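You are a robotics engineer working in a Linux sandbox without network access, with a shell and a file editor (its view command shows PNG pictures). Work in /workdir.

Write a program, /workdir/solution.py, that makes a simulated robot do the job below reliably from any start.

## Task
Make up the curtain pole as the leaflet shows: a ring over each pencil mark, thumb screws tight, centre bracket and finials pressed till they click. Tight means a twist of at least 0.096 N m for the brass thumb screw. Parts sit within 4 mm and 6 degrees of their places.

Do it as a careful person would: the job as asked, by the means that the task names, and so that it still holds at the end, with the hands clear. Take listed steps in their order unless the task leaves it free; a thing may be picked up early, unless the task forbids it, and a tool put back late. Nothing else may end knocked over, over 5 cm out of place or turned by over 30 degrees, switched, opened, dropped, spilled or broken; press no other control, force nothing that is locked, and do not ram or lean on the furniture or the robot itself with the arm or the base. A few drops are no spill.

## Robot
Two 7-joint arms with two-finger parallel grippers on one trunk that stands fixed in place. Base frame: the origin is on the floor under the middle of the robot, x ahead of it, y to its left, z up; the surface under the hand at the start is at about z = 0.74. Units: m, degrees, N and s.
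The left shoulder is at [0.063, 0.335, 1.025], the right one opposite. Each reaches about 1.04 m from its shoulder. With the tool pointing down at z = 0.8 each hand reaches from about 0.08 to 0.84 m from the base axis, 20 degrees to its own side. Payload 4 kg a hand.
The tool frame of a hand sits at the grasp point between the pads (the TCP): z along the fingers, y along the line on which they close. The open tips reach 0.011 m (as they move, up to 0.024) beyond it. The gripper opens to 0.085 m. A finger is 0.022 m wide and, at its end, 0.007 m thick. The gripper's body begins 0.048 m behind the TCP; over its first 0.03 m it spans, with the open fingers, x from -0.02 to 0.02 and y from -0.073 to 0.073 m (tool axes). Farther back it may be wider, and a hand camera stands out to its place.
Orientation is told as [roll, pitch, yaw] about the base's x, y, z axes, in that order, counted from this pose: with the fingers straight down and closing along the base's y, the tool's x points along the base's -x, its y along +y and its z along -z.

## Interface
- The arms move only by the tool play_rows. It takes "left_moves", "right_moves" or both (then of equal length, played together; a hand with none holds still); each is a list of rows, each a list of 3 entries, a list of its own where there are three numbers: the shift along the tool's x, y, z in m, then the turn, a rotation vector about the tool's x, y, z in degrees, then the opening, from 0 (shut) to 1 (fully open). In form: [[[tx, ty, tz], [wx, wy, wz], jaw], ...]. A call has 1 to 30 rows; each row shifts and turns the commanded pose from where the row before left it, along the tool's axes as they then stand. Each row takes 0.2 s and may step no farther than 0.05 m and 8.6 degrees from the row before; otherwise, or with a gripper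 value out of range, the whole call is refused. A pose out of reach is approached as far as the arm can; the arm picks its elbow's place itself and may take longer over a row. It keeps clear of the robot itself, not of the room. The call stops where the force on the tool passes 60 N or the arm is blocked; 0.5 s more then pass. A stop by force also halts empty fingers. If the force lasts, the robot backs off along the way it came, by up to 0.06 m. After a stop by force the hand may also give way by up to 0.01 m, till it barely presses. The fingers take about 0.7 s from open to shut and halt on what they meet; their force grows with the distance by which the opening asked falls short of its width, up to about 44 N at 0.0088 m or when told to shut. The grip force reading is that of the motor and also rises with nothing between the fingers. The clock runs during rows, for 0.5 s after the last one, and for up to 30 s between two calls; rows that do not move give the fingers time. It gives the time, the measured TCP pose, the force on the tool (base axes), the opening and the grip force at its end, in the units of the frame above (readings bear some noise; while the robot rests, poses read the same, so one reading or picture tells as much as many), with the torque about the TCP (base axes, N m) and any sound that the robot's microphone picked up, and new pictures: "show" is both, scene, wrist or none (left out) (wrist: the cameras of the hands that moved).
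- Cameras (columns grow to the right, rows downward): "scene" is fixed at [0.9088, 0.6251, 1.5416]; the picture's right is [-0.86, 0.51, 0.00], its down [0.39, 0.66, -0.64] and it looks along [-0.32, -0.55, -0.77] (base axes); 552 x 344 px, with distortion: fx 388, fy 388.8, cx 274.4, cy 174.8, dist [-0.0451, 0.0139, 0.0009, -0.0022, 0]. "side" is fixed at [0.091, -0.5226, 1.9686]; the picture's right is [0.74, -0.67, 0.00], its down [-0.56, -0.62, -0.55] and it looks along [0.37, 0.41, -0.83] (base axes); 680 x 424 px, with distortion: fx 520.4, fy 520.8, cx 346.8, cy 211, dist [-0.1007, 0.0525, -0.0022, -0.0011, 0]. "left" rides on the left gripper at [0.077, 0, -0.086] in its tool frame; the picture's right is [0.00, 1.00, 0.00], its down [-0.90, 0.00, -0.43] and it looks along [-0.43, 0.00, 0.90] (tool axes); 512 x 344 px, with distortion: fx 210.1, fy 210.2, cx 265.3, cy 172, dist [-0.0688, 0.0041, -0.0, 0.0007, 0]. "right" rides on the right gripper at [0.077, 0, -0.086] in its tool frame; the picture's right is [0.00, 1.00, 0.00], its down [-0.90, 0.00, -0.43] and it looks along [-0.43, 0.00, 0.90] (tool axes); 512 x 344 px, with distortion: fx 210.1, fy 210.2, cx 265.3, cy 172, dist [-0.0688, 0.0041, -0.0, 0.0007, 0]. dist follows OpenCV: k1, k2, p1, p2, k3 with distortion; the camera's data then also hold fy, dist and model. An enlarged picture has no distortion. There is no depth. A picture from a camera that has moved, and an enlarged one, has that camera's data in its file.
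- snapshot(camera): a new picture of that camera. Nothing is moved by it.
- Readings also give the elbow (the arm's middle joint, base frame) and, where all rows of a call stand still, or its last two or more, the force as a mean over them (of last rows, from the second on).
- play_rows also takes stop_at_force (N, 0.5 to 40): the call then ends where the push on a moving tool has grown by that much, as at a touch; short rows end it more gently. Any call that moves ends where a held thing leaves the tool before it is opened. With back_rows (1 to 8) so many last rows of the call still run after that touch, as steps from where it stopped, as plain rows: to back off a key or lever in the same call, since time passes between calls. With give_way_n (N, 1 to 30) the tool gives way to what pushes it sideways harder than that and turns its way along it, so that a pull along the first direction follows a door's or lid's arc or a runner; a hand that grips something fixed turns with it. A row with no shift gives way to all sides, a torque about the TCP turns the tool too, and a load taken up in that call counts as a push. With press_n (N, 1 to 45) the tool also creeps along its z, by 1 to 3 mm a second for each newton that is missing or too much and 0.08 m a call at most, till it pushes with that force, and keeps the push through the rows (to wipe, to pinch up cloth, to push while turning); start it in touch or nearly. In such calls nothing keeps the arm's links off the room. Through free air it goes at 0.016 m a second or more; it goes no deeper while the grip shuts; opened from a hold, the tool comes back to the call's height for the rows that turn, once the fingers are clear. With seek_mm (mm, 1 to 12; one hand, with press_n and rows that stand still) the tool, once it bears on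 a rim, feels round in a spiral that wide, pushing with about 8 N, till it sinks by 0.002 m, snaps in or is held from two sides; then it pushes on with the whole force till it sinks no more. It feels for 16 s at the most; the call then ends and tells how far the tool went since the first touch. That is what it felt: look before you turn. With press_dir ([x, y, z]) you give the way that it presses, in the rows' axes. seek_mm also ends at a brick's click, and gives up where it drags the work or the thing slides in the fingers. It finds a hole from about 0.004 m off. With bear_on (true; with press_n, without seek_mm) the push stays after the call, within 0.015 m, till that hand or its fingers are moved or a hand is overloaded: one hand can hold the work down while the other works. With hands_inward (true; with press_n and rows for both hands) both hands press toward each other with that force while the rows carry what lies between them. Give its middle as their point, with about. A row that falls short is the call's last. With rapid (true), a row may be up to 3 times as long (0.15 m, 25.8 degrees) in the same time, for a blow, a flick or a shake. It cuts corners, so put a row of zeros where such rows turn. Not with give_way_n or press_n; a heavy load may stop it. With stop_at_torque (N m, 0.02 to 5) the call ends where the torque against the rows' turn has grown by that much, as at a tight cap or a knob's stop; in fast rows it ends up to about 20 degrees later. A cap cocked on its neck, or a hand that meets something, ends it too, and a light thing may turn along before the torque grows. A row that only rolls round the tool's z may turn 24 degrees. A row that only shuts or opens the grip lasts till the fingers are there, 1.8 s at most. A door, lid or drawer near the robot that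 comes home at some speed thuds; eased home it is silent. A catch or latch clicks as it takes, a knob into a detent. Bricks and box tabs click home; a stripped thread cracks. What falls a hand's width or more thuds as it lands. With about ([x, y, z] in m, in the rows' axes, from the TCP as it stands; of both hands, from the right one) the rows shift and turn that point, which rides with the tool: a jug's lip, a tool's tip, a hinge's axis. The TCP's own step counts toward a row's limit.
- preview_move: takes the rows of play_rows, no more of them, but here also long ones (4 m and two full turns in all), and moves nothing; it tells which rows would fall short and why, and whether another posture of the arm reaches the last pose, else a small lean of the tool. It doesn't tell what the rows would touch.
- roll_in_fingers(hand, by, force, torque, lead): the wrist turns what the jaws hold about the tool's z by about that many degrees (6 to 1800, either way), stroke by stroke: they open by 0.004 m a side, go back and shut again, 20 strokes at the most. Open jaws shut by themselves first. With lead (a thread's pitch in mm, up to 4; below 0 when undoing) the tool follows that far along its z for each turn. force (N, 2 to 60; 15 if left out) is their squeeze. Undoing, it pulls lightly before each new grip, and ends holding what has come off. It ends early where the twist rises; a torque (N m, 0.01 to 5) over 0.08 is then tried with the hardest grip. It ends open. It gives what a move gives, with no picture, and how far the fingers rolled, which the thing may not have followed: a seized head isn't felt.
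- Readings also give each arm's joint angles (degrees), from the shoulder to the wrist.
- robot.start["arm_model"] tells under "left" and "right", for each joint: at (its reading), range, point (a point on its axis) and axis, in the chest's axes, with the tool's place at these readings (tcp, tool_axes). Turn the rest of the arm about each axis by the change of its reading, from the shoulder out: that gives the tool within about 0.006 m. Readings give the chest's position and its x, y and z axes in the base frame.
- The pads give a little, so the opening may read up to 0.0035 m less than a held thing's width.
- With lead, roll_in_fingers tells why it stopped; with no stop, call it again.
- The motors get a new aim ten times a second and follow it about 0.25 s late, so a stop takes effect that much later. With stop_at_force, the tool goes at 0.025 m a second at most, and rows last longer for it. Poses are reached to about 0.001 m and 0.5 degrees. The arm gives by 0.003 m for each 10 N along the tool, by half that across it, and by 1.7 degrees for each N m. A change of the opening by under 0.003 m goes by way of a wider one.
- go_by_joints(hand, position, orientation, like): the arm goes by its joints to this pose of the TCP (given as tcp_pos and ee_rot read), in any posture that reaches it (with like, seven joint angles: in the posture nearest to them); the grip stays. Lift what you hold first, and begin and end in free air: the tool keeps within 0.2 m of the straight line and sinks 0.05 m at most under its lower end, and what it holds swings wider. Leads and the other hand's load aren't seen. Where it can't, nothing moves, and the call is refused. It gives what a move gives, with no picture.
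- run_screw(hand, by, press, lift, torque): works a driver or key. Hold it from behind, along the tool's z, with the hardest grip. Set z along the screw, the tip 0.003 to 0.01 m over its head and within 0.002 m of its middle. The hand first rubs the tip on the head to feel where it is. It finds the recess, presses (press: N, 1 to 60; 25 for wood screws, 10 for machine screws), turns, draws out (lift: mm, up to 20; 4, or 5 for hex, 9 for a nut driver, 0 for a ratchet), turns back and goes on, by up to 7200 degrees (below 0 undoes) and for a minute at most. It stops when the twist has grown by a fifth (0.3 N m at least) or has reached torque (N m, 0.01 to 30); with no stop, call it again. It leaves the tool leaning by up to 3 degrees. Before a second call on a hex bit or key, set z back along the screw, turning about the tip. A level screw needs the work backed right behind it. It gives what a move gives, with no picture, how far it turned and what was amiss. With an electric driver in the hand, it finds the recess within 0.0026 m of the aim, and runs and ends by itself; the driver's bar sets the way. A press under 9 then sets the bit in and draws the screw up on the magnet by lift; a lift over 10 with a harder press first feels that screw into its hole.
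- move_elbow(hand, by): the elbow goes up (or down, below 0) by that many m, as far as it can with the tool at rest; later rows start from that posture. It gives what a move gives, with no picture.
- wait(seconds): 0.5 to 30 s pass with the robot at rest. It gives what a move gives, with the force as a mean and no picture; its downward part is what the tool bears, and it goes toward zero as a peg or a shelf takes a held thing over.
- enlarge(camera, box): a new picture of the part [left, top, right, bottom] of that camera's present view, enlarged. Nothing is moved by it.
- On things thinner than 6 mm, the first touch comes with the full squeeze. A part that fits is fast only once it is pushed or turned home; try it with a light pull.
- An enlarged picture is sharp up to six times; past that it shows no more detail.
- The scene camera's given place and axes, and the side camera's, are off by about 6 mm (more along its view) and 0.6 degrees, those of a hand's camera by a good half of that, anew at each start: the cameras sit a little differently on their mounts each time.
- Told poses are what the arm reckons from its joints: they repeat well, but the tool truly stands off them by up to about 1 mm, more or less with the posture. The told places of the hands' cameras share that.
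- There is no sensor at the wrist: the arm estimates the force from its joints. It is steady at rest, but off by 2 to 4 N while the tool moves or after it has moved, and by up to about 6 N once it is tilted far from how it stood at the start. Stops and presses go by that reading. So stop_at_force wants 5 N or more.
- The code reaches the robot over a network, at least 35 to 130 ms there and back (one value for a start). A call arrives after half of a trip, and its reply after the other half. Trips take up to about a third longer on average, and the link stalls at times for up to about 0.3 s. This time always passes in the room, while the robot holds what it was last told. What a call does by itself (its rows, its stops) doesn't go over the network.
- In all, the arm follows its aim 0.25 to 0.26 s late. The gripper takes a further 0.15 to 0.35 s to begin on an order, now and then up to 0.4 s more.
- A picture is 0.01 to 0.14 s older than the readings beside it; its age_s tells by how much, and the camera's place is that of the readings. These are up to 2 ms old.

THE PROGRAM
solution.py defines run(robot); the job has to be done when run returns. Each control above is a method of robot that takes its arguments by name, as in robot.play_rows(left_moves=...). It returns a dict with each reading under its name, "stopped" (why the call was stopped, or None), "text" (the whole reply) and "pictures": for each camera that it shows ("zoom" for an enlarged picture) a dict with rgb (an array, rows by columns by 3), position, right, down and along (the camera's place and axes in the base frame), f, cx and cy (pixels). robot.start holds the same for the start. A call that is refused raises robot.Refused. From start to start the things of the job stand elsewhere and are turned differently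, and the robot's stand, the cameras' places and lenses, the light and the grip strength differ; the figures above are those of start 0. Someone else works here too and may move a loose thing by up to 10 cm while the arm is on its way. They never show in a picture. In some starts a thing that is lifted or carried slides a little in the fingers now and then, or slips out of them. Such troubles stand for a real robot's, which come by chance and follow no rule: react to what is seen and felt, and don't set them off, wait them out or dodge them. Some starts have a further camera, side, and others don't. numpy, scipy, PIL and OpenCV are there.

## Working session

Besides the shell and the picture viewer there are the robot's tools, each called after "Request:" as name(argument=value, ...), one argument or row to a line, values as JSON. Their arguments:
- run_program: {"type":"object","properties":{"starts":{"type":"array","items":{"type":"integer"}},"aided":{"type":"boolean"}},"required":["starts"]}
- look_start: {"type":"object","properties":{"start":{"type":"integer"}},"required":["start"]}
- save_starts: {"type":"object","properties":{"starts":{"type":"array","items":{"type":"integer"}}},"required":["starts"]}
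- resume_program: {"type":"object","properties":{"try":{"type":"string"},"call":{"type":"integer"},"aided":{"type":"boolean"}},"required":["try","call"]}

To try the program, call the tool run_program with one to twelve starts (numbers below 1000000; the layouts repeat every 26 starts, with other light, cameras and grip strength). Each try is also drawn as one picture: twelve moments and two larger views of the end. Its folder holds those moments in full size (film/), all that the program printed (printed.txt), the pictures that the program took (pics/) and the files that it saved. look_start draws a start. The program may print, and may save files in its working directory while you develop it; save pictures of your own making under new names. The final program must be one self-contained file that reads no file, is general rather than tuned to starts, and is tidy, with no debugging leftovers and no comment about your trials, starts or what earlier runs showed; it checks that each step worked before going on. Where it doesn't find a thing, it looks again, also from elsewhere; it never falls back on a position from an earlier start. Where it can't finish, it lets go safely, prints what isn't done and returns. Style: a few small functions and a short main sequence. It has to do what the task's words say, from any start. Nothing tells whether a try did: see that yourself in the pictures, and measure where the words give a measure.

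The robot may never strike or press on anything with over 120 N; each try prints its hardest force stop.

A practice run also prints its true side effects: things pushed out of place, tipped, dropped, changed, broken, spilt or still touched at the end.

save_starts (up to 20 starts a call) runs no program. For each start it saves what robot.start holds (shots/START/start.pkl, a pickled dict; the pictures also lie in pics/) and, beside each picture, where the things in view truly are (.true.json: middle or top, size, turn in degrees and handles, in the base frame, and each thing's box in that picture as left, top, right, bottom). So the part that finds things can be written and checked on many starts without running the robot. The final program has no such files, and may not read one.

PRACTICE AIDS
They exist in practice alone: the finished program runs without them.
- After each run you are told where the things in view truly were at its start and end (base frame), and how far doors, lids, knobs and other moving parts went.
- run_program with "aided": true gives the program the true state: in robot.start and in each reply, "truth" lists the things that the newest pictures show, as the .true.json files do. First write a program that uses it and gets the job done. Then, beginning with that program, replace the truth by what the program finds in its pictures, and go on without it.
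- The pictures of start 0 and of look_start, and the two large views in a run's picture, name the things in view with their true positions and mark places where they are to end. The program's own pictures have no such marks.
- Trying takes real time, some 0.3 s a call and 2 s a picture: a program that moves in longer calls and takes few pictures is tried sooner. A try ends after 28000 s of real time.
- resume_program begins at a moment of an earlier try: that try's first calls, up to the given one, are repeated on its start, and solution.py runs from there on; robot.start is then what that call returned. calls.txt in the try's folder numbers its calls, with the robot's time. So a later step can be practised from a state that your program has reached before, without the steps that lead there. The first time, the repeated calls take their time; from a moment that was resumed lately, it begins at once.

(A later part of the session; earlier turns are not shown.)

```bash
cd /workdir/dev; cat a_geom.py b_kin.py c_shape.py
```

```text
import collections
import contextlib
import copy
import functools
import itertools
import operator

import cv2
import numpy as np
from scipy import ndimage
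from scipy.spatial import ConvexHull
from scipy.spatial.distance import cdist
from scipy.spatial.transform import Rotation

# ---------------------------------------------------------------- poses (4 x 4 matrices, metres and degrees)

X, Y, Z = np.eye(3)
TOOL_DOWN = np.diag([-1.0, 1.0, -1.0])
inv, first = np.linalg.inv, operator.itemgetter(0)


def unit(v):
    return v / np.maximum(np.linalg.norm(v, axis=-1, keepdims=True), 1e-12)


def pose(p=(0, 0, 0), R=np.eye(3)):
    T = np.eye(4)
    T[:3, :3], T[:3, 3] = R, p
    return T


def shift(x=0.0, y=0.0, z=0.0):
    return pose((x, y, z))


def turn(axis, degrees):
    return pose(R=Rotation.from_rotvec(np.asarray(axis) * degrees, degrees=True).as_matrix())


def twist(v):
    """Pose from a shift (m) and a rotation vector (rad)."""
    return pose(v[:3], Rotation.from_rotvec(v[3:]).as_matrix())


def apply(T, points):
    return np.asarray(points) @ T[:3, :3].T + T[:3, 3]


def standing(x, y, z, yaw=0.0):
    return shift(x, y, z) @ turn(Z, yaw)


def yaw_of(T):
    return np.degrees(np.arctan2(T[1, 0], T[0, 0]))


def rotvec(R):
    return Rotation.from_matrix(R[:3, :3]).as_rotvec(degrees=True)


def apart(A, B):
    """Distance and angle between two poses."""
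    return np.linalg.norm(A[:3, 3] - B[:3, 3]), np.linalg.norm(rotvec(inv(A) @ B))


def angle(u, v):
    return np.degrees(np.arccos(np.clip(unit(u) @ unit(v), -1, 1)))


def between(A, B, s):
    """The pose a share s of the straight way from A to B."""
    R = A[:3, :3] @ Rotation.from_rotvec(s * rotvec(inv(A) @ B), degrees=True).as_matrix()
    return pose(A[:3, 3] + s * (B[:3, 3] - A[:3, 3]), R)


def leaning(heading, lean):
    """Tool orientation: camera uppermost, fingers leaning from straight down toward a heading."""
    return turn(Z, heading) @ turn(Y, -lean) @ turn(X, 180)


# ---------------------------------------------------------------- arm kinematics

UPPER_ARM, FOREARM, WRIST_TO_TCP = 0.4207, 0.3143, 0.3095
JOINT_LOW = np.array([-175, -126, -175, 2, -175, -117, -175.0])
JOINT_HIGH = np.array([175, 126, 175, 145, 175, 117, 175.0])
JOINT_SIGNS = {"left": np.array([-1, 1, 1, 1, 1, 1, 1]), "right": np.array([1, 1, -1, 1, -1, 1, -1])}
SHOULDERS = {"left": np.array([0.06, 0.33, 1.025]), "right": np.array([0.06, -0.33, 1.025])}
OUTWARD = {"left": 1, "right": -1}
SWIVELS = np.arange(-40.0, 81.0, 10.0)


def _spin(axis, a):
    R = np.zeros(a.shape + (3, 3))
    i, j = (axis + 1) % 3, (axis + 2) % 3
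    R[..., axis, axis] = 1
    R[..., i, i] = R[..., j, j] = np.cos(a)
    R[..., j, i], R[..., i, j] = np.sin(a), -np.sin(a)
    return R


def forward(side, joints):
    """Elbows, wrists and tool poses for an array of joint angles."""
    a = np.radians(joints) * JOINT_SIGNS[side]
    R = _spin(2, a[..., 0]) @ _spin(1, a[..., 1])
    elbow = SHOULDERS[side] + UPPER_ARM * R[..., 2]
    R = R @ _spin(2, a[..., 2]) @ _spin(1, a[..., 3])
    wrist = elbow + FOREARM * R[..., 2]
    R = R @ _spin(2, a[..., 4]) @ _spin(1, a[..., 5]) @ _spin(2, a[..., 6] + np.pi)
    T = np.zeros(R.shape[:-2] + (4, 4))
    T[..., :3, :3], T[..., :3, 3], T[..., 3, 3] = R, wrist + WRIST_TO_TCP * R[..., 2], 1
    return elbow, wrist, T


def postures(side, T):
    """Joint angles that reach T, for each swivel of the elbow and either bend of the wrist, and their strain."""
    wrist = T[:3, 3] - WRIST_TO_TCP * T[:3, 2] - SHOULDERS[side]
    d = np.linalg.norm(wrist)
    line = wrist / d
    along = min((UPPER_ARM ** 2 - FOREARM ** 2 + d * d) / (2 * d), UPPER_ARM - 1e-6)
    up = unit(Z - line * line[2])
    out = OUTWARD[side] * np.cross(up, line)
    s = np.radians(SWIVELS)[:, None]
    elbow = along * line + np.sqrt(UPPER_ARM ** 2 - along ** 2) * (np.cos(s) * up + np.sin(s) * out)
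    a1, a2 = np.arctan2(elbow[:, 1], elbow[:, 0]), np.arccos(elbow[:, 2] / UPPER_ARM)
    R = _spin(2, a1) @ _spin(1, a2)
    fore = np.einsum("nji,nj->ni", R, unit(wrist - elbow))
    a3, a4 = np.arctan2(fore[:, 1], fore[:, 0]), np.arccos(np.clip(fore[:, 2], -1, 1))
    M = np.swapaxes(R @ _spin(2, a3) @ _spin(1, a4), 1, 2) @ T[:3, :3] @ np.diag([-1.0, -1, 1])
    a5, a6 = np.arctan2(M[:, 1, 2], M[:, 0, 2]), np.arccos(np.clip(M[:, 2, 2], -1, 1))
    a7 = np.arctan2(M[:, 2, 1], -M[:, 2, 0])
    a = np.vstack([np.c_[a1, a2, a3, a4, a5, a6, a7], np.c_[a1, a2, a3, a4, a5 + np.pi, -a6, a7 + np.pi]])
    joints = (np.degrees(a) * JOINT_SIGNS[side] + 180) % 360 - 180
    margin = np.minimum(joints - JOINT_LOW, JOINT_HIGH - joints)
    strain = (np.clip(1 - margin / [40, 25, 40, 35, 50, 25, 60], 0, None) ** 2).sum(1) * 3
    strain += (np.tile(SWIVELS - 15, 2) / 60) ** 2 + (np.clip(np.abs(joints[:, 2]) - 50, 0, None) / 60) ** 2
    strain += 4 * np.clip(1 - joints[:, 5] / 25, 0, 1.2) ** 2
    strain[(margin < [5, 5, 5, 8, 8, 5, 12]).any(1) | (d > UPPER_ARM + FOREARM - 0.004)] = np.inf
    return joints, strain


def strain_at(side, T):
    return postures(side, T)[1].min()


# ---------------------------------------------------------------- shapes
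# A solid is a cloud of points that stands for its convex hull.

def box(centre, size, round_off=0.0):
    """Box, given in mm."""
    corners = np.array(list(itertools.product((-0.5, 0.5), repeat=3))) * (np.array(size) - 2 * round_off)
    if round_off:
        corners = (corners[:, None] + ball((0, 0, 0), round_off, 150) * 1000).reshape(-1, 3)
    return (corners + centre) / 1000


def ball(centre, radius, count=1500):
    k = np.arange(count) + 0.5
    z, a = 1 - 2 * k / count, k * np.pi * (3 - np.sqrt(5))
    return (np.c_[np.sqrt(1 - z * z) * np.cos(a), np.sqrt(1 - z * z) * np.sin(a), z] * radius + centre) / 1000


def lathe(centre, axis, *profile):
    """Solid of revolution about a coordinate axis, from (place along the axis, radius) pairs in mm."""
    a = np.linspace(0, 2 * np.pi, 64, endpoint=False)[:, None]
    rim = np.cos(a) * np.roll(axis, 1) + np.sin(a) * np.roll(axis, 2)
    return (np.vstack([at * axis + radius * rim for at, radius in profile]) + centre) / 1000


def bar(start, end, radius, width):
    """A flat link of the gripper: round-ended in the y-z plane, of this width along x (metres)."""
    a = np.linspace(0, 2 * np.pi, 8, endpoint=False)
    rim = np.c_[np.cos(a), np.sin(a)] * radius
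    flat = np.vstack([start + rim, end + rim])
    return np.vstack([np.c_[np.full(len(flat), x), flat] for x in (-width / 2, width / 2)])


def tip_reach(gap):
    """How far the finger tips reach beyond the TCP at this opening."""
    return np.sqrt(0.0575 ** 2 - (gap / 2 - 0.0055) ** 2) - 0.033


def finger_links(gap):
    """(start, end, radius, width) of the links of the finger on the +y side."""
    y, tip = gap / 2, tip_reach(gap)
    knuckle = np.array([y + 0.0257, tip - 0.051])
    swing = 0.8 * (1 - gap / 0.085)
    crank = np.array([0.0306 + 0.0317 * np.cos(swing - 0.12), -0.0835 + 0.0317 * np.sin(swing - 0.12)])
    return [(np.array([y + 0.0037, tip - 0.0035]), np.array([y + 0.0037, tip - 0.034]), 0.0037, 0.022),
            (np.array([y + 0.009, tip - 0.013]), np.array([y + 0.009, tip - 0.043]), 0.005, 0.018),
            (np.array([y + 0.008, tip - 0.044]), knuckle, 0.007, 0.028),
            (np.array([y + 0.008, tip - 0.045]), np.array([0.0132, -0.0775]), 0.007, 0.039),
            (knuckle, crank, 0.007, 0.028),
            (crank, np.array([0.0306, -0.0835]), 0.008, 0.028)]


def hand_solids(gap):
    links = [bar(*link) for link in finger_links(gap)]
    pad = box((0, 500 * gap + 3.5, 1000 * tip_reach(gap) - 18.75), (22, 7, 37.5))
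    fingers = [pad] + links[1:]
    return fingers + [s * (1, -1, 1) for s in fingers] + [box((0, 0, -100), (62, 80, 72))]


@functools.lru_cache(None)
def hand_balls(gap):
    """The gripper, its camera and the wrist as balls (x, y, z, radius) in the tool frame."""
    balls = [(x, gap / 2 + 0.0035, tip_reach(gap), 0.0) for x in (-0.011, 0.011)]
    for start, end, radius, width in finger_links(gap):
        along = np.linspace(start, end, int(np.linalg.norm(end - start) / (1.6 * radius)) + 2)
        across = np.linspace(radius - width / 2, width / 2 - radius, max(2, int(width / (1.7 * radius))))
        balls += [(x, y, z, radius) for x in across for y, z in along]
    balls += [(x, -y, z, r) for x, y, z, r in balls]
    balls += [(x, y, -0.082, 0.02) for x in (-0.012, 0.012) for y in (-0.02, 0.02)]
    balls += [(0, 0, z, 0.046) for z in np.arange(-0.115, -0.32, -0.03)]
    balls += [(0.083, y, -0.098, 0.024) for y in (-0.008, 0.008)] + [(0.05, 0, -0.115, 0.02)]
    balls += [(0.056, y, -0.17, 0.026) for y in (-0.025, 0.025)]
    return np.array(balls)
```

```bash
cd /workdir/dev; cat d_see.py e_parts.py
```

```text
# ---------------------------------------------------------------- fitting outlines to pictures

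DARK, WARM = np.array([2.2, 0, -1.6]), np.array([-1.0, 0, 1.0])   # how log colour changes on leaving a part


class Picture:
    """An undistorted picture of a hand camera, with the hand's own outline as a blind region."""

    def __init__(self, data, arm):
        self.rgb = data["rgb"].astype(np.float32)
        self.f, self.centre = data["f"], np.array([data["cx"], data["cy"]])
        self.size = np.array(self.rgb.shape[1::-1])
        axes = Rotation.from_matrix(np.column_stack([data["right"], data["down"], data["along"]])).as_matrix()
        self.tool = pose(data["position"], axes) @ inv(CAMERA_AS_TOLD)
        self.arm = arm
        self.blind = np.zeros(self.rgb.shape[:2], np.uint8)
        self.paint(hand_solids(arm.gap), self.tool, 0.001, self.blind)
        self.paint(hand_solids(arm.other.gap), arm.other.pose, 0.003, self.blind)

    @property
    def view(self):
        """Takes base coordinates to the camera's."""
        return inv(self.tool @ self.arm.camera)

    def pixels(self, seen):
        return self.centre + self.f * seen[..., :2] / np.maximum(seen[..., 2:], 0.005)

    def paint(self, solids, T, margin=0.0, onto=None):
        mask = np.zeros_like(self.blind) if onto is None else onto
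        for solid in solids:
            seen = apply(self.view @ T, solid)
            if seen[:, 2].max() > 0.01:
                hull = cv2.convexHull(np.clip(self.pixels(seen), -20000, 20000).astype(np.float32))
                hull = np.round(hull * 8).astype(np.int32)
                cv2.fillConvexPoly(mask, hull, 1, shift=3)
                grow = int(2 * margin * self.f / max(seen[:, 2].mean(), 0.05))
                if grow:
                    cv2.polylines(mask, [hull], True, 1, grow, shift=3)
        return mask

    def surround(self, thing):
        """Note what else may hide a thing, and where something as dark as it is lies behind it."""
        others = [t for t in self.arm.cell.things if t is not thing]
        self.screens, self.murk = boxes_of(others), np.zeros_like(self.blind)
        for other in others:
            self.paint(other.kind.dark, other.pose, onto=self.murk)

    def hidden(self, points):
        """Which points (base frame) lie behind other things."""
        frames, halves = self.screens
        eye = inv(self.view)[:3, 3]
        rays = (points - eye - 0.001 * unit(points - eye)) @ np.swapaxes(frames[:, :3, :3], 1, 2) + 1e-12
        start = (frames[:, :3, :3] @ eye + frames[:, :3, 3])[:, None]
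        enter, leave = np.sort([(s * halves[:, None] - start) / rays for s in (-1, 1)], axis=0)
        return (np.maximum(enter.max(2), 0) < np.minimum(leave.min(2), 1)).any(0)

    def inside(self, uv, border=2):
        return ((uv > border) & (uv < self.size - 1 - border)).all(-1)

    def under(self, mask, uv):
        u, v = np.moveaxis(np.clip(np.round(uv), 0, self.size - 1).astype(int), -1, 0)
        return mask[v, u] > 0

    def colours(self, uv, image=None):
        uv = uv.astype(np.float32)
        return cv2.remap(self.rgb if image is None else image, uv[..., 0], uv[..., 1], cv2.INTER_LINEAR,
                         borderMode=cv2.BORDER_REPLICATE)


def hull_outline(picture, solid, M, spacing):
    """Points of a solid on its outline in the picture, and the outward normals there; M takes it to the camera."""
    uv = picture.pixels(apply(M, solid))
    ring = cv2.convexHull(uv.astype(np.float32), returnPoints=False)[:, 0]
    ring = np.append(ring, ring[0])
    steps = np.diff(uv[ring], axis=0)
    run = np.r_[0, np.cumsum(np.linalg.norm(steps, axis=1))]
    at = np.arange(spacing / 2, run[-1], max(spacing, run[-1] / 1500))
    edge = np.searchsorted(run, at) - 1
    share = ((at - run[edge]) / np.diff(run)[edge])[:, None]
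    return (1 - share) * solid[ring[edge]] + share * solid[ring[edge + 1]], unit(steps[edge, ::-1] * (1, -1))


def outline(picture, layers, T, spacing=4.0):
    """The visible outline of a model at T: model points, their normals in the picture, and colour cues."""
    M = picture.view @ T
    found = [(np.zeros((0, 3)), np.zeros((0, 2)), np.zeros((0, 3)))]
    for cue, solids, hiders in layers:
        mask = picture.paint(solids + hiders, T) | picture.blind | picture.murk * (cue is DARK)
        for solid in solids:
            if apply(M, solid)[:, 2].min() < 0.02:
                continue
            points, normals = hull_outline(picture, solid, M, spacing)
            uv = picture.pixels(apply(M, points))
            keep = picture.inside(uv, 4) & ~picture.under(mask, uv + 2.5 * normals)
            keep &= ~picture.under(picture.blind, uv - 2 * normals)
            found.append((points[keep], normals[keep], np.tile(cue, (keep.sum(), 1))))
    return [np.vstack(column) for column in zip(*found)]


def find_edges(picture, uv, normals, cues, reach):
    """Offset along each normal of the best edge within reach (pixels), and whether it is a clear one."""
    steps = np.arange(-np.ceil(reach) - 4, np.ceil(reach) + 4.1, 0.5)
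    line = uv[:, None] + steps[None, :, None] * normals[:, None]
    sideways = normals[:, None, ::-1] * (1, -1)
    profile = sum(picture.colours(line + k * sideways) for k in (-1.2, 0, 1.2)) / 3
    level = np.einsum("nsc,nc->ns", np.log(profile + 10), cues)
    rise = ndimage.gaussian_filter1d(level, 1.0, axis=1)
    rise = rise[:, 11:-5] - rise[:, 5:-11]
    best = 8 + (np.minimum(rise, 0.5 + 0.2 * rise) * np.exp(-0.5 * (steps[8:-8] / reach) ** 2)).argmax(1)
    rows = np.arange(len(uv))[:, None]
    window = profile[rows, best[:, None] + np.arange(-6, 7)]
    within, beyond = window[:, :3].mean(1), window[:, -3:].mean(1)
    change = beyond - within
    share = np.einsum("nsc,nc->ns", window[:, 2:-2] - within[:, None], change)
    share = np.clip(share / (np.sum(change ** 2, axis=1, keepdims=True) + 1e-6), 0, 1)
    offset = steps[best] + 2.25 - 0.5 * share.sum(1)
    return offset, rise[rows[:, 0], best - 8] > 0.12


def match(picture, layers, T, reach):
    """Pairs of model points and the edge points seen for them within reach (metres), and how many were sought."""
    points, normals, cues = outline(picture, layers, T)
    shown = ~picture.hidden(apply(T, points))
    points, normals, cues = points[shown], normals[shown], cues[shown]
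    if not len(points):
        return points, normals, np.zeros((0, 2)), 0
    seen = apply(picture.view @ T, points)
    uv = picture.pixels(seen)
    offset, clear = find_edges(picture, uv, normals, cues, max(2.0, reach * picture.f / np.median(seen[:, 2])))
    return points[clear], normals[clear], (uv + offset[:, None] * normals)[clear], len(points)


def misfits(picture, M, points, normals, edges):
    """Distances of the edges from the outline, in metres at the thing."""
    seen = apply(M, points)
    return np.sum((picture.pixels(seen) - edges) * normals, axis=1) * seen[:, 2] / picture.f


def solve(residuals, x, spread, noise):
    """Robust Gauss-Newton steps on x, which is held to zero as firmly as its spread says."""
    for _ in range(4):
        r = residuals(x)
        J = np.column_stack([(residuals(x + 1e-5 * e) - r) / 1e-5 for e in np.eye(len(x))])
        w = 0.1 / (noise * (1 + (r / noise) ** 2)) ** 2
        x = x - np.linalg.solve(J.T * w @ J + np.diag(spread ** -2.0), J.T * w @ r + x / spread ** 2)
    return x


def narrowing(reach):
    return [r for r in (0.02, 0.012, 0.007, 0.004, 0.002) if r <= reach] + [0.001, 0.001]


def in_si(spread):
    return np.maximum(np.r_[np.array(spread[:3]) / 1000, np.radians(spread[3:])], 1e-7)


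def fit(pictures, thing, spread, reach, frame=None):
    """Move a thing's model until its outline lies on the edges. The spread (3 x mm, 3 x degrees) says how free it is
    in the given frame. Gives the pose, the share of the outline that agrees, and the outline's number of points."""
    frame = thing.pose if frame is None else frame
    local = inv(frame) @ thing.pose
    for picture in pictures:
        picture.surround(thing)
    views = [p.view @ frame for p in pictures]
    grain = min(np.linalg.norm(apply(V @ local, thing.kind.middle)) / p.f for p, V in zip(pictures, views))
    x = np.zeros(6)

    def residuals(x):
        T = twist(x) @ local
        return np.concatenate([misfits(p, V @ T, *m[:3]) for p, V, m in zip(pictures, views, pairs)])

    for reach in narrowing(reach):
        pairs = [match(p, thing.kind.layers, frame @ twist(x) @ local, reach) for p in pictures]
        x = solve(residuals, x, in_si(spread), max(0.4 * reach, 0.7 * grain))
    sought = sum(m[3] for m in pairs)
    return frame @ twist(x) @ local, np.sum(np.abs(residuals(x)) < max(0.0006, 1.2 * grain)) / max(sought, 1), sought


def calibrate(cell, pictures):
    """Fit the batten and the mounts of both hand cameras together."""
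    batten, arms = cell.batten, list(cell.arms.values())
    start = batten.pose
    for picture in pictures:
        picture.surround(batten)
    spread = np.r_[in_si((10, 10, 0.5, 0.05, 0.05, 3)), np.tile(in_si((3, 3, 4, 0.4, 0.4, 0.4)), 2)]
    x = np.zeros(18)

    def residuals(x):
        batten.pose = start @ twist(x[:6])
        for arm, change in zip(arms, x[6:].reshape(2, 6)):
            arm.camera = CAMERA_AS_TOLD @ twist(change)
        return np.concatenate([misfits(p, p.view @ batten.pose, *m[:3]) for p, m in zip(pictures, pairs)] + [[]])

    pairs = []
    for reach in [0.012] + narrowing(0.012):
        residuals(x)
        pairs = [match(p, BATTEN.layers, batten.pose, reach) for p in pictures]
        x = solve(residuals, x, spread, max(0.4 * reach, 0.0005))
    return np.sum(np.abs(residuals(x)) < 0.001) / max(sum(m[3] for m in pairs), 1)
# ---------------------------------------------------------------- the parts
# Frames: brackets, rings and poles have y along the pole; screws and finials stand on their origin, z up;
# the batten has its origin on the table under its middle and x away from the robot. Sizes are in mm.

TABLE = 0.74
PLATE_TOP, POLE_AXIS, BLOCK_TOP = 0.024, 0.090, 0.106
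MARKS = (0.064, 0.108, 0.152)
RING_RADIUS, RING_WIRE, POLE_RADIUS = 0.0187, 0.0024, 0.008


class Kind:
    """What a sort of thing looks like (layers of cue, solids, solids that only hide) and the room it takes."""

    def __init__(self, name, layers, room):
        self.name, self.layers, self.spare = name, layers, []
        self.room = np.array(room, float) / 1000
        self.solids = [solid for _, solids, _ in layers for solid in solids]
        self.body = self.solids + [solid for _, _, hiders in layers for solid in hiders]
        self.dark = [solid for cue, solids, _ in layers for solid in solids if cue is DARK]
        self.balls = np.vstack([self._fill(*b) for b in self.room])
        self.corners = np.vstack([box(*b) for b in room])
        self.middle = (self.corners.min(0) + self.corners.max(0)) / 2

    @staticmethod
    def _fill(centre, size):
        radius = min(size.min() / 2, 0.008)
        spans = [np.linspace(radius - s / 2, s / 2 - radius, int(np.ceil(s / radius / 2))) for s in size]
        return [np.r_[centre + p, radius] for p in itertools.product(*spans)]


def hoop(pieces=20):
    a = np.linspace(0, 2 * np.pi, pieces + 1)
    beads = [ball(1000 * RING_RADIUS * np.array([np.sin(t), 0, np.cos(t)]), 1000 * RING_WIRE, 60) for t in a]
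    return [np.vstack(pair) for pair in zip(beads, beads[1:])]


ENDS = (1, -1)
PLATES = [box((0, 0, 23), (48, 52, 2))] + [box((0, 212 * e, 23), (52, 76, 2)) for e in ENDS]
SHOES = [box((0, 193 * e, 28), (45, 42, 8)) for e in ENDS]
LINES = [box((0, 1000 * y * e, 22), (68, 2, 0.2)) for y in MARKS for e in ENDS]
BATTEN = Kind("batten", [(DARK, PLATES + LINES, SHOES), (WARM, [box((0, 0, 11), (75, 500, 22), 1.5)], PLATES + SHOES)],
              [((0, 0, 12), (75, 500, 24)), ((0, 0, 30), (10, 20, 12)),
               ((0, 193, 28), (45, 42, 8)), ((0, -193, 28), (45, 42, 8))])
CENTRE = Kind("centre bracket",
              [(DARK, [box((0, 0, 67.7), (25, 72, 28.6), 3.2), box((0, 0, 35), (14, 14, 60), 0.7),
                       box((0, 0, 9), (25.4, 36, 18), 1)], []),
               (DARK, [lathe((0, 20 * e, 82), Z, (0, 3.1)) for e in ENDS], [])],
              [((0, 0, 67.7), (25, 72, 28.6)), ((0, 0, 35), (14, 14, 40)), ((0, 0, 9), (26, 36, 18))])
END = Kind("end bracket",
           [(DARK, [lathe((0, 0, 66), Y, (-6.9, 13.1), (-6.3, 13.7), (6.3, 13.7), (6.9, 13.1)),
                    box((0, 0, 30), (13.7, 13.7, 56), 0.5),
                    np.vstack([box((0, 0, 2), (30, 24, 4)), box((0, 0, 2), (24, 30, 4))])], [])],
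           [((0, 0, 66), (27, 14, 27)), ((0, 0, 30), (14, 14, 52)), ((0, 0, 2), (30, 30, 4))])
POLE = Kind("half pole",
            [(DARK, [lathe((0, 0, 0), Y, (0, 6.8), (1.2, 7.9), (200.5, 7.9), (201.5, 7))],
              [lathe((0, 0, 0), Y, (190, 4.7), (216, 4.7))])],
            [((0, 101, 0), (15, 202, 7)), ((0, 101, 0), (7, 202, 15)), ((0, 209, 0), (8, 14, 8))])
SCREW = Kind("thumb screw",
             [(WARM, [lathe((0, 0, 0), Z, (10, 9.9), (21.5, 9.9), (22, 9.4)), lathe((0, 0, 0), Z, (0, 2.9), (11, 2.9))], [])],
             [((0, 0, 16), (19, 19, 12)), ((0, 0, 5), (6, 6, 10))])
FINIAL = Kind("finial",
              [(WARM, [ball((0, 0, 33.5), 16.1), lathe((0, 0, 0), Z, (0, 11), (1, 12), (11.5, 12), (15.5, 8))], [])],
              [((0, 0, 33.5), (30, 30, 32)), ((0, 0, 9), (23, 23, 18))])
RING = Kind("ring", [(WARM, hoop(), [])],
            [((0, 0, 19), (28, 5, 5)), ((0, 0, -22), (28, 5, 11)), ((18, 0, 0), (7, 5, 36)), ((-18, 0, 0), (7, 5, 36))])
EYELET = Kind("eyelet", [(WARM, [lathe((0, 0, -24.5), Y, (-0.9, 3.5), (0.9, 3.5))], [])], [((0, 0, -24.5), (7, 2, 7))])
RACK = Kind("ring rack", [(WARM, [box((0, 0, 3), (60.5, 211, 6)), box((0, 0, 19), (32, 210, 26))], [])],
            [((0, 0, 3), (60, 210, 6)), ((0, 0, 19), (32, 210, 26))])
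CRADLE = Kind("pole cradle", [(WARM, [box((0, 0, 3), (88, 132, 6))] + [box((0, 58 * e, 12), (88, 16, 24)) for e in ENDS], [])],
              [((0, 0, 3), (88, 132, 6))] + [((0, 58 * e, 12), (88, 16, 24)) for e in ENDS])
BLOCK = Kind("screw block", [(WARM, [box((0, 0, 9), (40, 100, 18))], [])], [((0, 0, 9), (40, 100, 18))])
WORK = Kind("curtain pole", [(DARK, [], [])], [((0, 0, 72), (28, 72, 100)), ((0, 0, 78), (44, 420, 52))])


def resting(kind, *orientations):
    """Poses of a kind's middle, over a point of the table, when it rests in these orientations."""
    points = np.vstack(kind.solids) - kind.middle
    return [shift(z=-apply(R, points)[:, 2].min()) @ R for R in orientations]


UPRIGHT = np.eye(4)
IN_CRADLE, IN_RACK, RACK_PITCH = 0.024, 0.041, 0.034
for _kind in (BATTEN, RACK, CRADLE, BLOCK):
    _kind.rests = resting(_kind, UPRIGHT)
CENTRE.rests = resting(CENTRE, UPRIGHT, turn(Y, 90), turn(X, 180))
END.rests = resting(END, UPRIGHT, turn(Y, 91), turn(X, 96.1))
SCREW.rests = resting(SCREW, UPRIGHT, turn(Y, 90), turn(X, 180))
FINIAL.rests = resting(FINIAL, UPRIGHT, turn(Y, 83))
POLE.rests = resting(POLE, UPRIGHT)
RING.rests = resting(RING, turn(X, 90))


def yaws(kind, rest, step):
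    """The different ways in which a kind, resting so, can be turned on the table."""
    upright = abs(rest[2, 2]) > 0.99
    if upright and kind in (SCREW, FINIAL):
        return [0]
    return np.arange(0, 180 if upright and kind is not POLE else 360, step)


def slots_of(holder):
    """Where rings stand in the rack, or half poles lie in the cradle."""
    if holder.kind is RACK:
        return [holder.pose @ shift(0, RACK_PITCH * (k - 2.5), IN_RACK) for k in range(6)]
    return [holder.pose @ shift(0.026 * side, -0.101, IN_CRADLE) for side in ENDS]


class Thing:
    """A thing on the table, in a hand, or seated on the batten; `local` is its pose in that carrier's frame,
    `place` the pose on the batten for which it is meant."""

    def __init__(self, kind, T, rivals=()):
        self.kind, self.carrier, self.local, self.place = kind, None, T, None
        self.rivals, self.doubtful, self.missing, self.fast = list(rivals), False, False, False

    @property
    def middle(self):
        return apply(self.pose, self.kind.middle)

    @property
    def pose(self):
        return self.local if self.carrier is None else self.carrier.pose @ self.local

    @pose.setter
    def pose(self, T):
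        self.local = T if self.carrier is None else inv(self.carrier.pose) @ T

    def ride(self, carrier):
        T = self.pose
        self.carrier = carrier
        self.pose = T


def boxes_of(things, more=()):
    """The room these things take: for each box, the pose that takes base coordinates to its own, and its half size."""
    boxes = [(t.pose @ pose(centre), size) for t in things for centre, size in t.kind.room] + list(more)
    return np.reshape([inv(T) for T, _ in boxes], (-1, 4, 4)), np.reshape([size for _, size in boxes], (-1, 3)) / 2
```

```bash
cd /workdir/dev; cat f_arm.py g_find.py
```

```text
# ---------------------------------------------------------------- the room and the arms

CAMERA_AS_TOLD = shift(0.0766, 0, -0.0859) @ turn(Y, -25.5) @ turn(Z, 90)
FULL_GAP = 0.085


class Trouble(Exception):
    """A step did not work out."""


def expect(condition, complaint):
    if not condition:
        raise Trouble(complaint)


def moved_balls(T, balls):
    """Balls carried by each of the poses T."""
    T = np.reshape(T, (-1, 4, 4))
    centres = np.einsum("nij,mj->nmi", T[:, :3, :3], balls[:, :3]) + T[:, None, :3, 3]
    return np.c_[centres.reshape(-1, 3), np.tile(balls[:, 3], len(T))]


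def link_balls(side, joints):
    elbow, wrist, _ = forward(side, np.atleast_2d(joints))
    points = [SHOULDERS[side] + s * (elbow - SHOULDERS[side]) for s in np.linspace(0.4, 1, 5)]
    points = np.vstack(points + [elbow + s * (wrist - elbow) for s in np.linspace(0.2, 1, 5)])
    return np.c_[points, np.full(len(points), 0.058)]


def crowding(gaps):
    """A cost for passing this close to things; infinite where something would be touched."""
    return np.inf if gaps.min() < 0.0008 else np.sum((np.clip(0.01 - gaps, 0, None) / 0.005) ** 2)


class Cell:
    """The robot and all that is known of the table."""

    def __init__(self, robot):
        self.robot, self.reply = robot, dict(robot.start)
        self.arms = {side: Arm(self, side) for side in OUTWARD}
        self.things, self.batten = [], None
        self.front, self.right, self.left = 0.45, -0.54, 0.44
        self.table, self.clicked = None, False

    def call(self, control, **arguments):
        reply = getattr(self.robot, control)(**arguments)
        self.reply.update(reply)
        self.clicked |= any(sound in reply.get("heard", "") for sound in ("snap", "click"))
        return reply

    def loose(self, kind):
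        return [t for t in self.things if t.kind is kind and t.carrier is None]

    def seated(self, kind=None):
        return [t for t in self.things if t.carrier is self.batten and kind in (None, t.kind)]

    def on_table(self, x, y):
        return cv2.pointPolygonTest(self.table, (float(x), float(y)), False) >= 0

    def keep_out(self):
        """The table, the space past its ends, and the space behind the work, where the leaflet stands."""
        boxes = [(shift(self.front + 0.48, 0, TABLE - 0.1), (1, 3, 0.1984)),
                 (shift(0.5, self.left + 0.58, 1), (3, 1, 3)), (shift(0.5, self.right - 0.58, 0.3), (3, 1, 1))]
        if self.batten is None:
            return boxes + [(shift(1, 0, TABLE), (1.1, 3, 0.24)), (shift(1.35, 0, 1), (1, 3, 1))]
        places = apply(inv(self.batten.pose), [t.pose[:3, 3] for t in self.things if t.carrier is None])
        rear = places[np.abs(places[:, 1]) < 0.38, 0].max() + 0.07
        return boxes + [(self.batten.pose @ shift(rear) @ turn(Y, 15) @ shift(0.15, 0, 0.18), (0.3, 0.7, 0.4))]

    def obstacles(self, ignore=(), more=()):
        things = [t for t in self.things if t not in ignore and not isinstance(t.carrier, Arm)]
        return boxes_of(things, self.keep_out() + list(more))


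def gaps_to(obstacles, balls):
    """The least distance from the balls to each box."""
    frames, halves = obstacles
    gaps = np.full(len(frames), 1.0)
    low, high = balls[:, :3].min(0), balls[:, :3].max(0)
    middle = np.abs(frames[:, :3, :3] @ ((low + high) / 2) + frames[:, :3, 3]) - halves
    near = (middle < np.abs(frames[:, :3, :3]) @ ((high - low) / 2) + 0.08).all(1)
    out = np.abs(balls[:, :3] @ np.swapaxes(frames[near, :3, :3], 1, 2) + frames[near, None, :3, 3]) - halves[near, None]
    distance = np.linalg.norm(np.maximum(out, 0), axis=2) + np.minimum(out.max(2), 0) - balls[:, 3]
    gaps[near] = distance.min(1)
    return gaps


def along_path(poses, step=0.015):
    path = [poses[0]]
    for A, B in zip(poses, poses[1:]):
        distance, degrees = apart(A, B)
        count = int(max(distance / step, degrees / 10)) + 1
        path += [between(A, B, (k + 1) / count) for k in range(count)]


def over(T):
    """A pose above T and above all that stands on the table."""
    return shift(-0.02, 0, max(0.01, 0.99 - T[2, 3])) @ T


class Arm:
    def __init__(self, cell, side):
        self.cell, self.side, self.out = cell, side, OUTWARD[side]
        self.camera = CAMERA_AS_TOLD
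        self.aim, self.opening, self.grip, self.lane = self.pose, FULL_GAP, None, []

    def read(self, name):
        return np.array(self.cell.reply[f"{self.side}_{name}"])

    @property
    def pose(self):
        return pose(self.read("tcp_pos"), Rotation.from_euler("xyz", self.read("ee_rot"), degrees=True).as_matrix() @ TOOL_DOWN)

    @property
    def gap(self):
        return float(self.read("finger_gap"))

    @property
    def other(self):
        return self.cell.arms["right" if self.side == "left" else "left"]

    @property
    def load(self):
        return next((t for t in self.cell.things if t.carrier is self), None)

    @property
    def rest(self):
        return shift(0.6, 0.38 * self.out, 1.04) @ leaning(0, 22)

    def balls(self):
        balls = hand_balls(self.gap)
        return np.vstack([balls, moved_balls(self.load.local, self.load.kind.balls)]) if self.load else balls

    # planning

    def strains(self, poses):
        """Postures for the first pose, and how hard it is to go on from each through the other poses."""
        joints, strain = map(np.array, zip(*[postures(self.side, T) for T in poses]))
        wrist_roll = np.abs(np.diff(joints[..., 4], axis=0)).max(0, initial=0)
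        return joints[0], strain.max(0) + np.minimum(wrist_roll / 90, 1.5) ** 2

    def cost(self, poses, openings, obstacles):
        """How hard it is for the hand to pass through these poses in straight lines, with an opening for each leg."""
        joints, strain = self.strains(poses)
        for k in np.argsort(strain):
            if np.isfinite(strain[k]) and gaps_to(obstacles, link_balls(self.side, joints[k])).min() > 0.005:
                balls = [moved_balls(along_path(poses[n:n + 2]), hand_balls(gap)) for n, gap in enumerate(openings)]
                return strain[k] + crowding(gaps_to(obstacles, np.vstack(balls)))
        return np.inf

    def body(self, joints, balls):
        return np.vstack([link_balls(self.side, joints), moved_balls(forward(self.side, joints)[2], balls)])

    def swing_test(self, obstacles):
        """A test of the straight way between two sets of joint angles: the arm must stay 2 cm from everything,
        or at least as far as it is at the ends."""
        own, others = self.balls(), self.other.body(self.other.read("joint angles"), self.other.balls()[::3])

        def gaps(joints):
            balls = self.body(joints, own)
            big = balls[balls[:, 3] > 0.0075]
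            return np.append(gaps_to(obstacles, balls), (cdist(big[:, :3], others[:, :3]) - big[:, 3:] - others[:, 3]).min())

        def clear(start, end):
            least = np.minimum(0.02, np.minimum(gaps(start), gaps(end)) - 0.002)
            way = np.linspace(start, end, int(np.abs(end - start).max() / 3) + 3)
            return all((gaps(joints) > least).all() for joints in (way[len(way) // 2], way[1::5], way))

        return clear

    def posture_near(self, T, joints):
        choices, strain = postures(self.side, T)
        return choices[np.argmin(strain + np.abs(choices - joints).max(1) / 10)] if np.isfinite(strain.min()) else joints

    def detours(self, start, end):
        """Joint angles halfway between two sets, with the hand lifted, and more and more scattered."""
        scatter = np.random.default_rng(len(self.cell.things) + int(self.cell.reply["time_s"])).normal(size=(150, 7))
        vias = (start + end) / 2 + np.linspace(0, 1, 150)[:, None] * (scatter * (20, 15, 20, 20, 25, 25, 25) - (0, 25, 0, 0, 0, 0, 0))
        tips = forward(self.side, vias)[2][:, :3, 3]
        allowed = ((vias > JOINT_LOW + 12) & (vias < JOINT_HIGH - 12)).all(1) & (vias[:, 1] > 5)
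        return vias[allowed & (tips[:, 0] > 0.4) & (tips[:, 2] > 0.95) & (tips[:, 2] < 1.25)]

    def route(self, poses):
        """Joint angles along a clear way to the first of these poses."""
        obstacles = self.cell.obstacles()
        clear, now = self.swing_test(obstacles), self.read("joint angles")
        joints, strain = self.strains(poses)
        ends = [joints[k] for k in np.argsort(strain + np.abs(joints - now).max(1) / 100)
                if np.isfinite(strain[k]) and gaps_to(obstacles, link_balls(self.side, joints[k])).min() > 0.005]
        up = self.posture_near(over(self.pose), now)
        up = up if clear(now, up) else now
        for end in ends[:4]:
            down = self.posture_near(over(poses[0]), end)
            down = down if clear(down, end) else end
            detours = ([up, via, down] for via in self.detours(up, down))
            for stops in itertools.chain(([], [down], [up], [up, down]), detours):
                chain = [now] + stops + [end]
                if all(clear(a, b) for a, b in zip(chain, chain[1:])):
                    return chain
        return None

    def legs(self, start, end):
        """The straight way between two sets of joint angles, in legs on which the tool keeps near its line."""
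        way = np.linspace(start, end, 21)
        track = forward(self.side, way)[2][:, :3, 3]
        if (np.linalg.norm(track - np.linspace(track[0], track[-1], 21), axis=1).max() < 0.12
                and track[:, 2].min() > track[[0, -1], 2].min() - 0.03 and np.abs(end - start).max() < 150):
            return [end] * int(np.abs(end - start).max() > 0)
        return self.legs(start, way[10]) + self.legs(way[10], end)

    # moving

    def swing(self, T, joints):
        """Go by the joints; False if the robot will not."""
        orientation = Rotation.from_matrix(T[:3, :3] @ TOOL_DOWN).as_euler("xyz", degrees=True)
        try:
            stopped = self.cell.call("go_by_joints", hand=self.side, position=T[:3, 3].tolist(),
                                     orientation=orientation.tolist(), like=joints.tolist())["stopped"]
        except self.cell.robot.Refused:
            return False
        self.aim = self.pose if stopped else T
        if stopped:
            raise Trouble(stopped)
        return True

    def travel(self, *poses):
        """Go through free air to the first pose, in a posture that suits the others too."""
        self.lane = []
        for _ in range(4):
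            chain = self.route(poses)
            if chain:
                legs = [joints for a, b in zip(chain, chain[1:]) for joints in self.legs(a, b)]
                if all(self.swing(forward(self.side, q)[2], q) for q in legs[:-1]) and self.swing(poses[0], chain[-1]):
                    return
            self.move(over(self.pose), between(over(self.pose), over(poses[0]), 0.5))
            self.aim = self.pose
        raise Trouble(f"the {self.side} arm has no clear way")

    def park(self):
        if apart(self.pose, self.rest)[0] > 0.02:
            self.travel(self.rest)

    def rows(self, poses, speed, spin):
        """Rows that take the aim through these poses; each makes up for the rounding of the one before."""
        rows = []
        for goal in poses:
            start = self.aim
            distance, degrees = apart(start, goal)
            count = int(max(distance / speed, degrees / spin) / 0.2) + 1
            for k in range(count):
                step = inv(self.aim) @ between(start, goal, (k + 1) / count)
                offset, rotation = step[:3, 3].round(4), rotvec(step).round(1)
                rows.append([offset.tolist(), rotation.tolist(), self.opening / FULL_GAP])
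                self.aim = self.aim @ twist(np.r_[offset, np.radians(rotation)])
        return rows

    def still(self, count=1):
        return [[[0, 0, 0], [0, 0, 0], self.opening / FULL_GAP]] * count

    def play(self, rows, **options):
        return self.cell.call("play_rows", **{f"{self.side}_moves": rows}, **options)["stopped"]

    def move(self, *poses, speed=0.12, spin=40, **options):
        """Straight lines through these poses; gives the reason if the move was stopped."""
        rows = self.rows(poses, speed, spin)
        for k in range(0, len(rows), 30):
            stopped = self.play(rows[k:k + 30], **options)
            if stopped:
                self.aim = self.pose
                return stopped
        return None

    def go(self, *poses, **options):
        """A move through free air."""
        stopped = self.move(*poses, **options)
        distance, degrees = apart(self.pose, self.aim)
        if distance > 0.0018 or degrees > 0.9:
            self.aim = self.pose
        if stopped or distance > 0.015:
            raise Trouble(stopped or f"the {self.side} hand fell short")

    def settle(self, T):
        """Go to T and trim the aim until the measured pose agrees."""
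        if apart(self.pose, T)[0] > 0.002:
            self.go(T, speed=0.06)
        for _ in range(2):
            distance, degrees = apart(self.pose, T)
            if distance > 0.0008 or degrees > 0.7:
                self.move(between(self.aim, self.aim @ inv(self.pose) @ T, 0.6))

    def open_to(self, opening):
        self.opening = float(np.clip(opening, 0, FULL_GAP))
        self.play(self.still())

    def press(self, direction, newtons, **options):
        """Creep along a direction (batten axes) until the push is this hard."""
        along = (inv(self.pose) @ self.cell.batten.pose)[:3, :3] @ direction
        self.play(self.still(8), press_n=newtons, press_dir=along.tolist(), **options)
        self.aim = self.pose

    # looking

    def picture(self, frame):
        reply = self.cell.call("enlarge", camera=self.side, box=[int(v) for v in frame])
        return Picture(reply["pictures"]["zoom"], self)

    def look(self, points, margin=0.01):
        """An enlarged picture that takes in these points (base frame)."""
        lens = self.cell.robot.start["pictures"][self.side]
        size = np.array(lens["rgb"].shape[1::-1])
        seen = apply(inv(self.pose @ self.camera), np.atleast_2d(points))
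        seen[:, 2] = np.maximum(seen[:, 2], 0.03)
        ray = np.clip(np.vstack([(seen[:, :2] + m) / seen[:, 2:] for m in (-margin, margin)]), -1.5, 1.5)
        uv = (lens["cx"], lens["cy"]) + lens["f"] * ray * (1 + lens["dist"][0] * np.sum(ray ** 2, 1, keepdims=True))
        uv = np.clip(uv, 0, size)
        span = size * max(1 / 6, (np.ptp(uv, axis=0) / size).max())
        corner = np.clip((uv.min(0) + uv.max(0) - span) / 2, 0, size - span)
        return self.picture(np.r_[corner, corner + span])


def viewpoint(target, heading, lean, distance):
    """The tool pose that puts the target in the middle of the hand camera's picture."""
    camera = pose(R=(leaning(heading, lean) @ CAMERA_AS_TOLD)[:3, :3])
    return pose(target) @ camera @ shift(z=-distance) @ inv(CAMERA_AS_TOLD)


# ---------------------------------------------------------------- finding things

ON_TABLE = (8, 8, 0.3, 0.1, 0.1, 8)
ANY_WAY = (6, 6, 6, 12, 12, 12)
IN_HAND = (1.5, 0.5, 1.5, 0.7, 1.5, 0.7)
SLID = (6, 0.5, 6, 1.5, 12, 1.5)
NEARBY = [shift(x=0.005 * e) for e in ENDS] + [shift(y=0.008 * k * e) for k in (1, 2, 3) for e in ENDS]


def accept(thing, T, agreement, count, least=0.5):
    """Where the pictures agree with a thing's model, its pose is brought up to date."""
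    agrees = agreement > least and count > 20
    if agrees:
        thing.pose = T
    return agrees


def refit(pictures, thing, spread, reach, frame=None):
    return accept(thing, *fit(pictures, thing, spread, reach, frame))


def see_standing(arm, thing, reach):
    spread = (5, 5, 1, 2, 2, 5) if thing.kind is RING else ON_TABLE
    picture = arm.look(apply(thing.pose, thing.kind.corners), 0.003 + reach)
    return refit([picture], thing, spread, reach, pose(thing.middle))


def see_seam(picture, ring):
    """Turn a ring's model about its axis by the dark seam that crosses its wire at the top, opposite the eyelet."""
    a = np.radians(np.arange(-35, 35.1, 0.5))
    out = np.c_[np.sin(a), 0 * a, np.cos(a)]
    eye = apply(inv(picture.view @ ring.pose), (0, 0, 0))
    side = unit(out * (out @ eye - RING_RADIUS)[:, None] + Y * eye[1])
    across = np.cross(side, np.cross(Y, out))
    skin = np.stack([RING_RADIUS * out + RING_WIRE * unit(side + k * across) for k in np.linspace(-0.5, 0.5, 5)])
    uv = picture.pixels(apply(picture.view @ ring.pose, skin))
    level = np.log(picture.colours(uv)[..., :2].sum(2) + 10)
    dip = np.median((ndimage.grey_closing(level, (1, 9)) - level) * ~picture.under(picture.blind, uv), axis=0)
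    log('    seam', np.degrees(a[dip.argmax()]), round(float(dip.max()), 2))
    if dip.max() > 0.18:
        ring.pose = ring.pose @ turn(Y, np.degrees(a[dip.argmax()]))


def see_load(arm):
    """Look at the thing in the fingers, allowing that it may have slid or swung about the line on which they close."""
    thing, frame = arm.load, arm.pose @ shift(z=0.012)
    near = box((0, 30, 0), (16, 60, 16)) if thing.kind is POLE else thing.kind.corners
    picture = arm.look(apply(thing.pose, near), 0.009)
    firm, slid = fit([picture], thing, IN_HAND, 0.004, frame), fit([picture], thing, SLID, 0.012, frame)
    seen = accept(thing, *(slid if slid[1] > firm[1] + 0.08 else firm))
    if seen and thing.kind is RING:
        see_seam(picture, thing)
    return seen


def fits_from(pictures, thing, spread, frame, offsets):
    """Fits that begin at the believed pose and at these offsets from it (in the frame); the best comes first."""
    believed, fits = thing.pose, []
    for offset in [UPRIGHT] + offsets:
        if not fits or fits[0][1] < 0.96:
            thing.pose = frame @ offset @ inv(frame) @ believed
            fits.append(fit(pictures, thing, spread, 0.004, frame @ offset))
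    thing.pose = believed
    return sorted(fits, key=lambda f: -f[1] * min(f[2] / (0.7 * fits[0][2] + 1), 1) - 0.04 * (f is fits[0]))


def check_batten(arm, y):
    """Look at the batten around this place along it. Its long edges agree anywhere, so the best fit must stand out."""
    batten = arm.cell.batten
    picture = arm.look(apply(batten.pose, box((0, 1000 * np.clip(y, -0.17, 0.17), 22), (75, 160, 0))), 0.007)
    fits = fits_from([picture], batten, (3, 3, 0.3, 0.03, 0.03, 0.6), batten.pose @ shift(y=y), NEARBY)
    least = np.clip(fits[len(fits) // 2][1] + 0.2, 0.45, 0.7)
    expect(accept(batten, *fits[0], least), "the batten is not where it was")


def batten_pictures(arm):
    """Close pictures of the batten from several sides."""
    cell, pictures = arm.cell, []
    middle = cell.batten.pose @ shift(0, 0.06 * arm.out, PLATE_TOP)
    for heading, lean, distance in ((0, 30, 0.22), (-50, 50, 0.24), (0, 65, 0.26), (45, 50, 0.24)):
        try:
            arm.travel(viewpoint(middle[:3, 3], yaw_of(middle) + heading * arm.out, lean, distance))
        except Trouble:
            continue
        pictures.append(arm.look(apply(middle, box((0, 0, 0), (60, 230, 0)))))
    return pictures
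```

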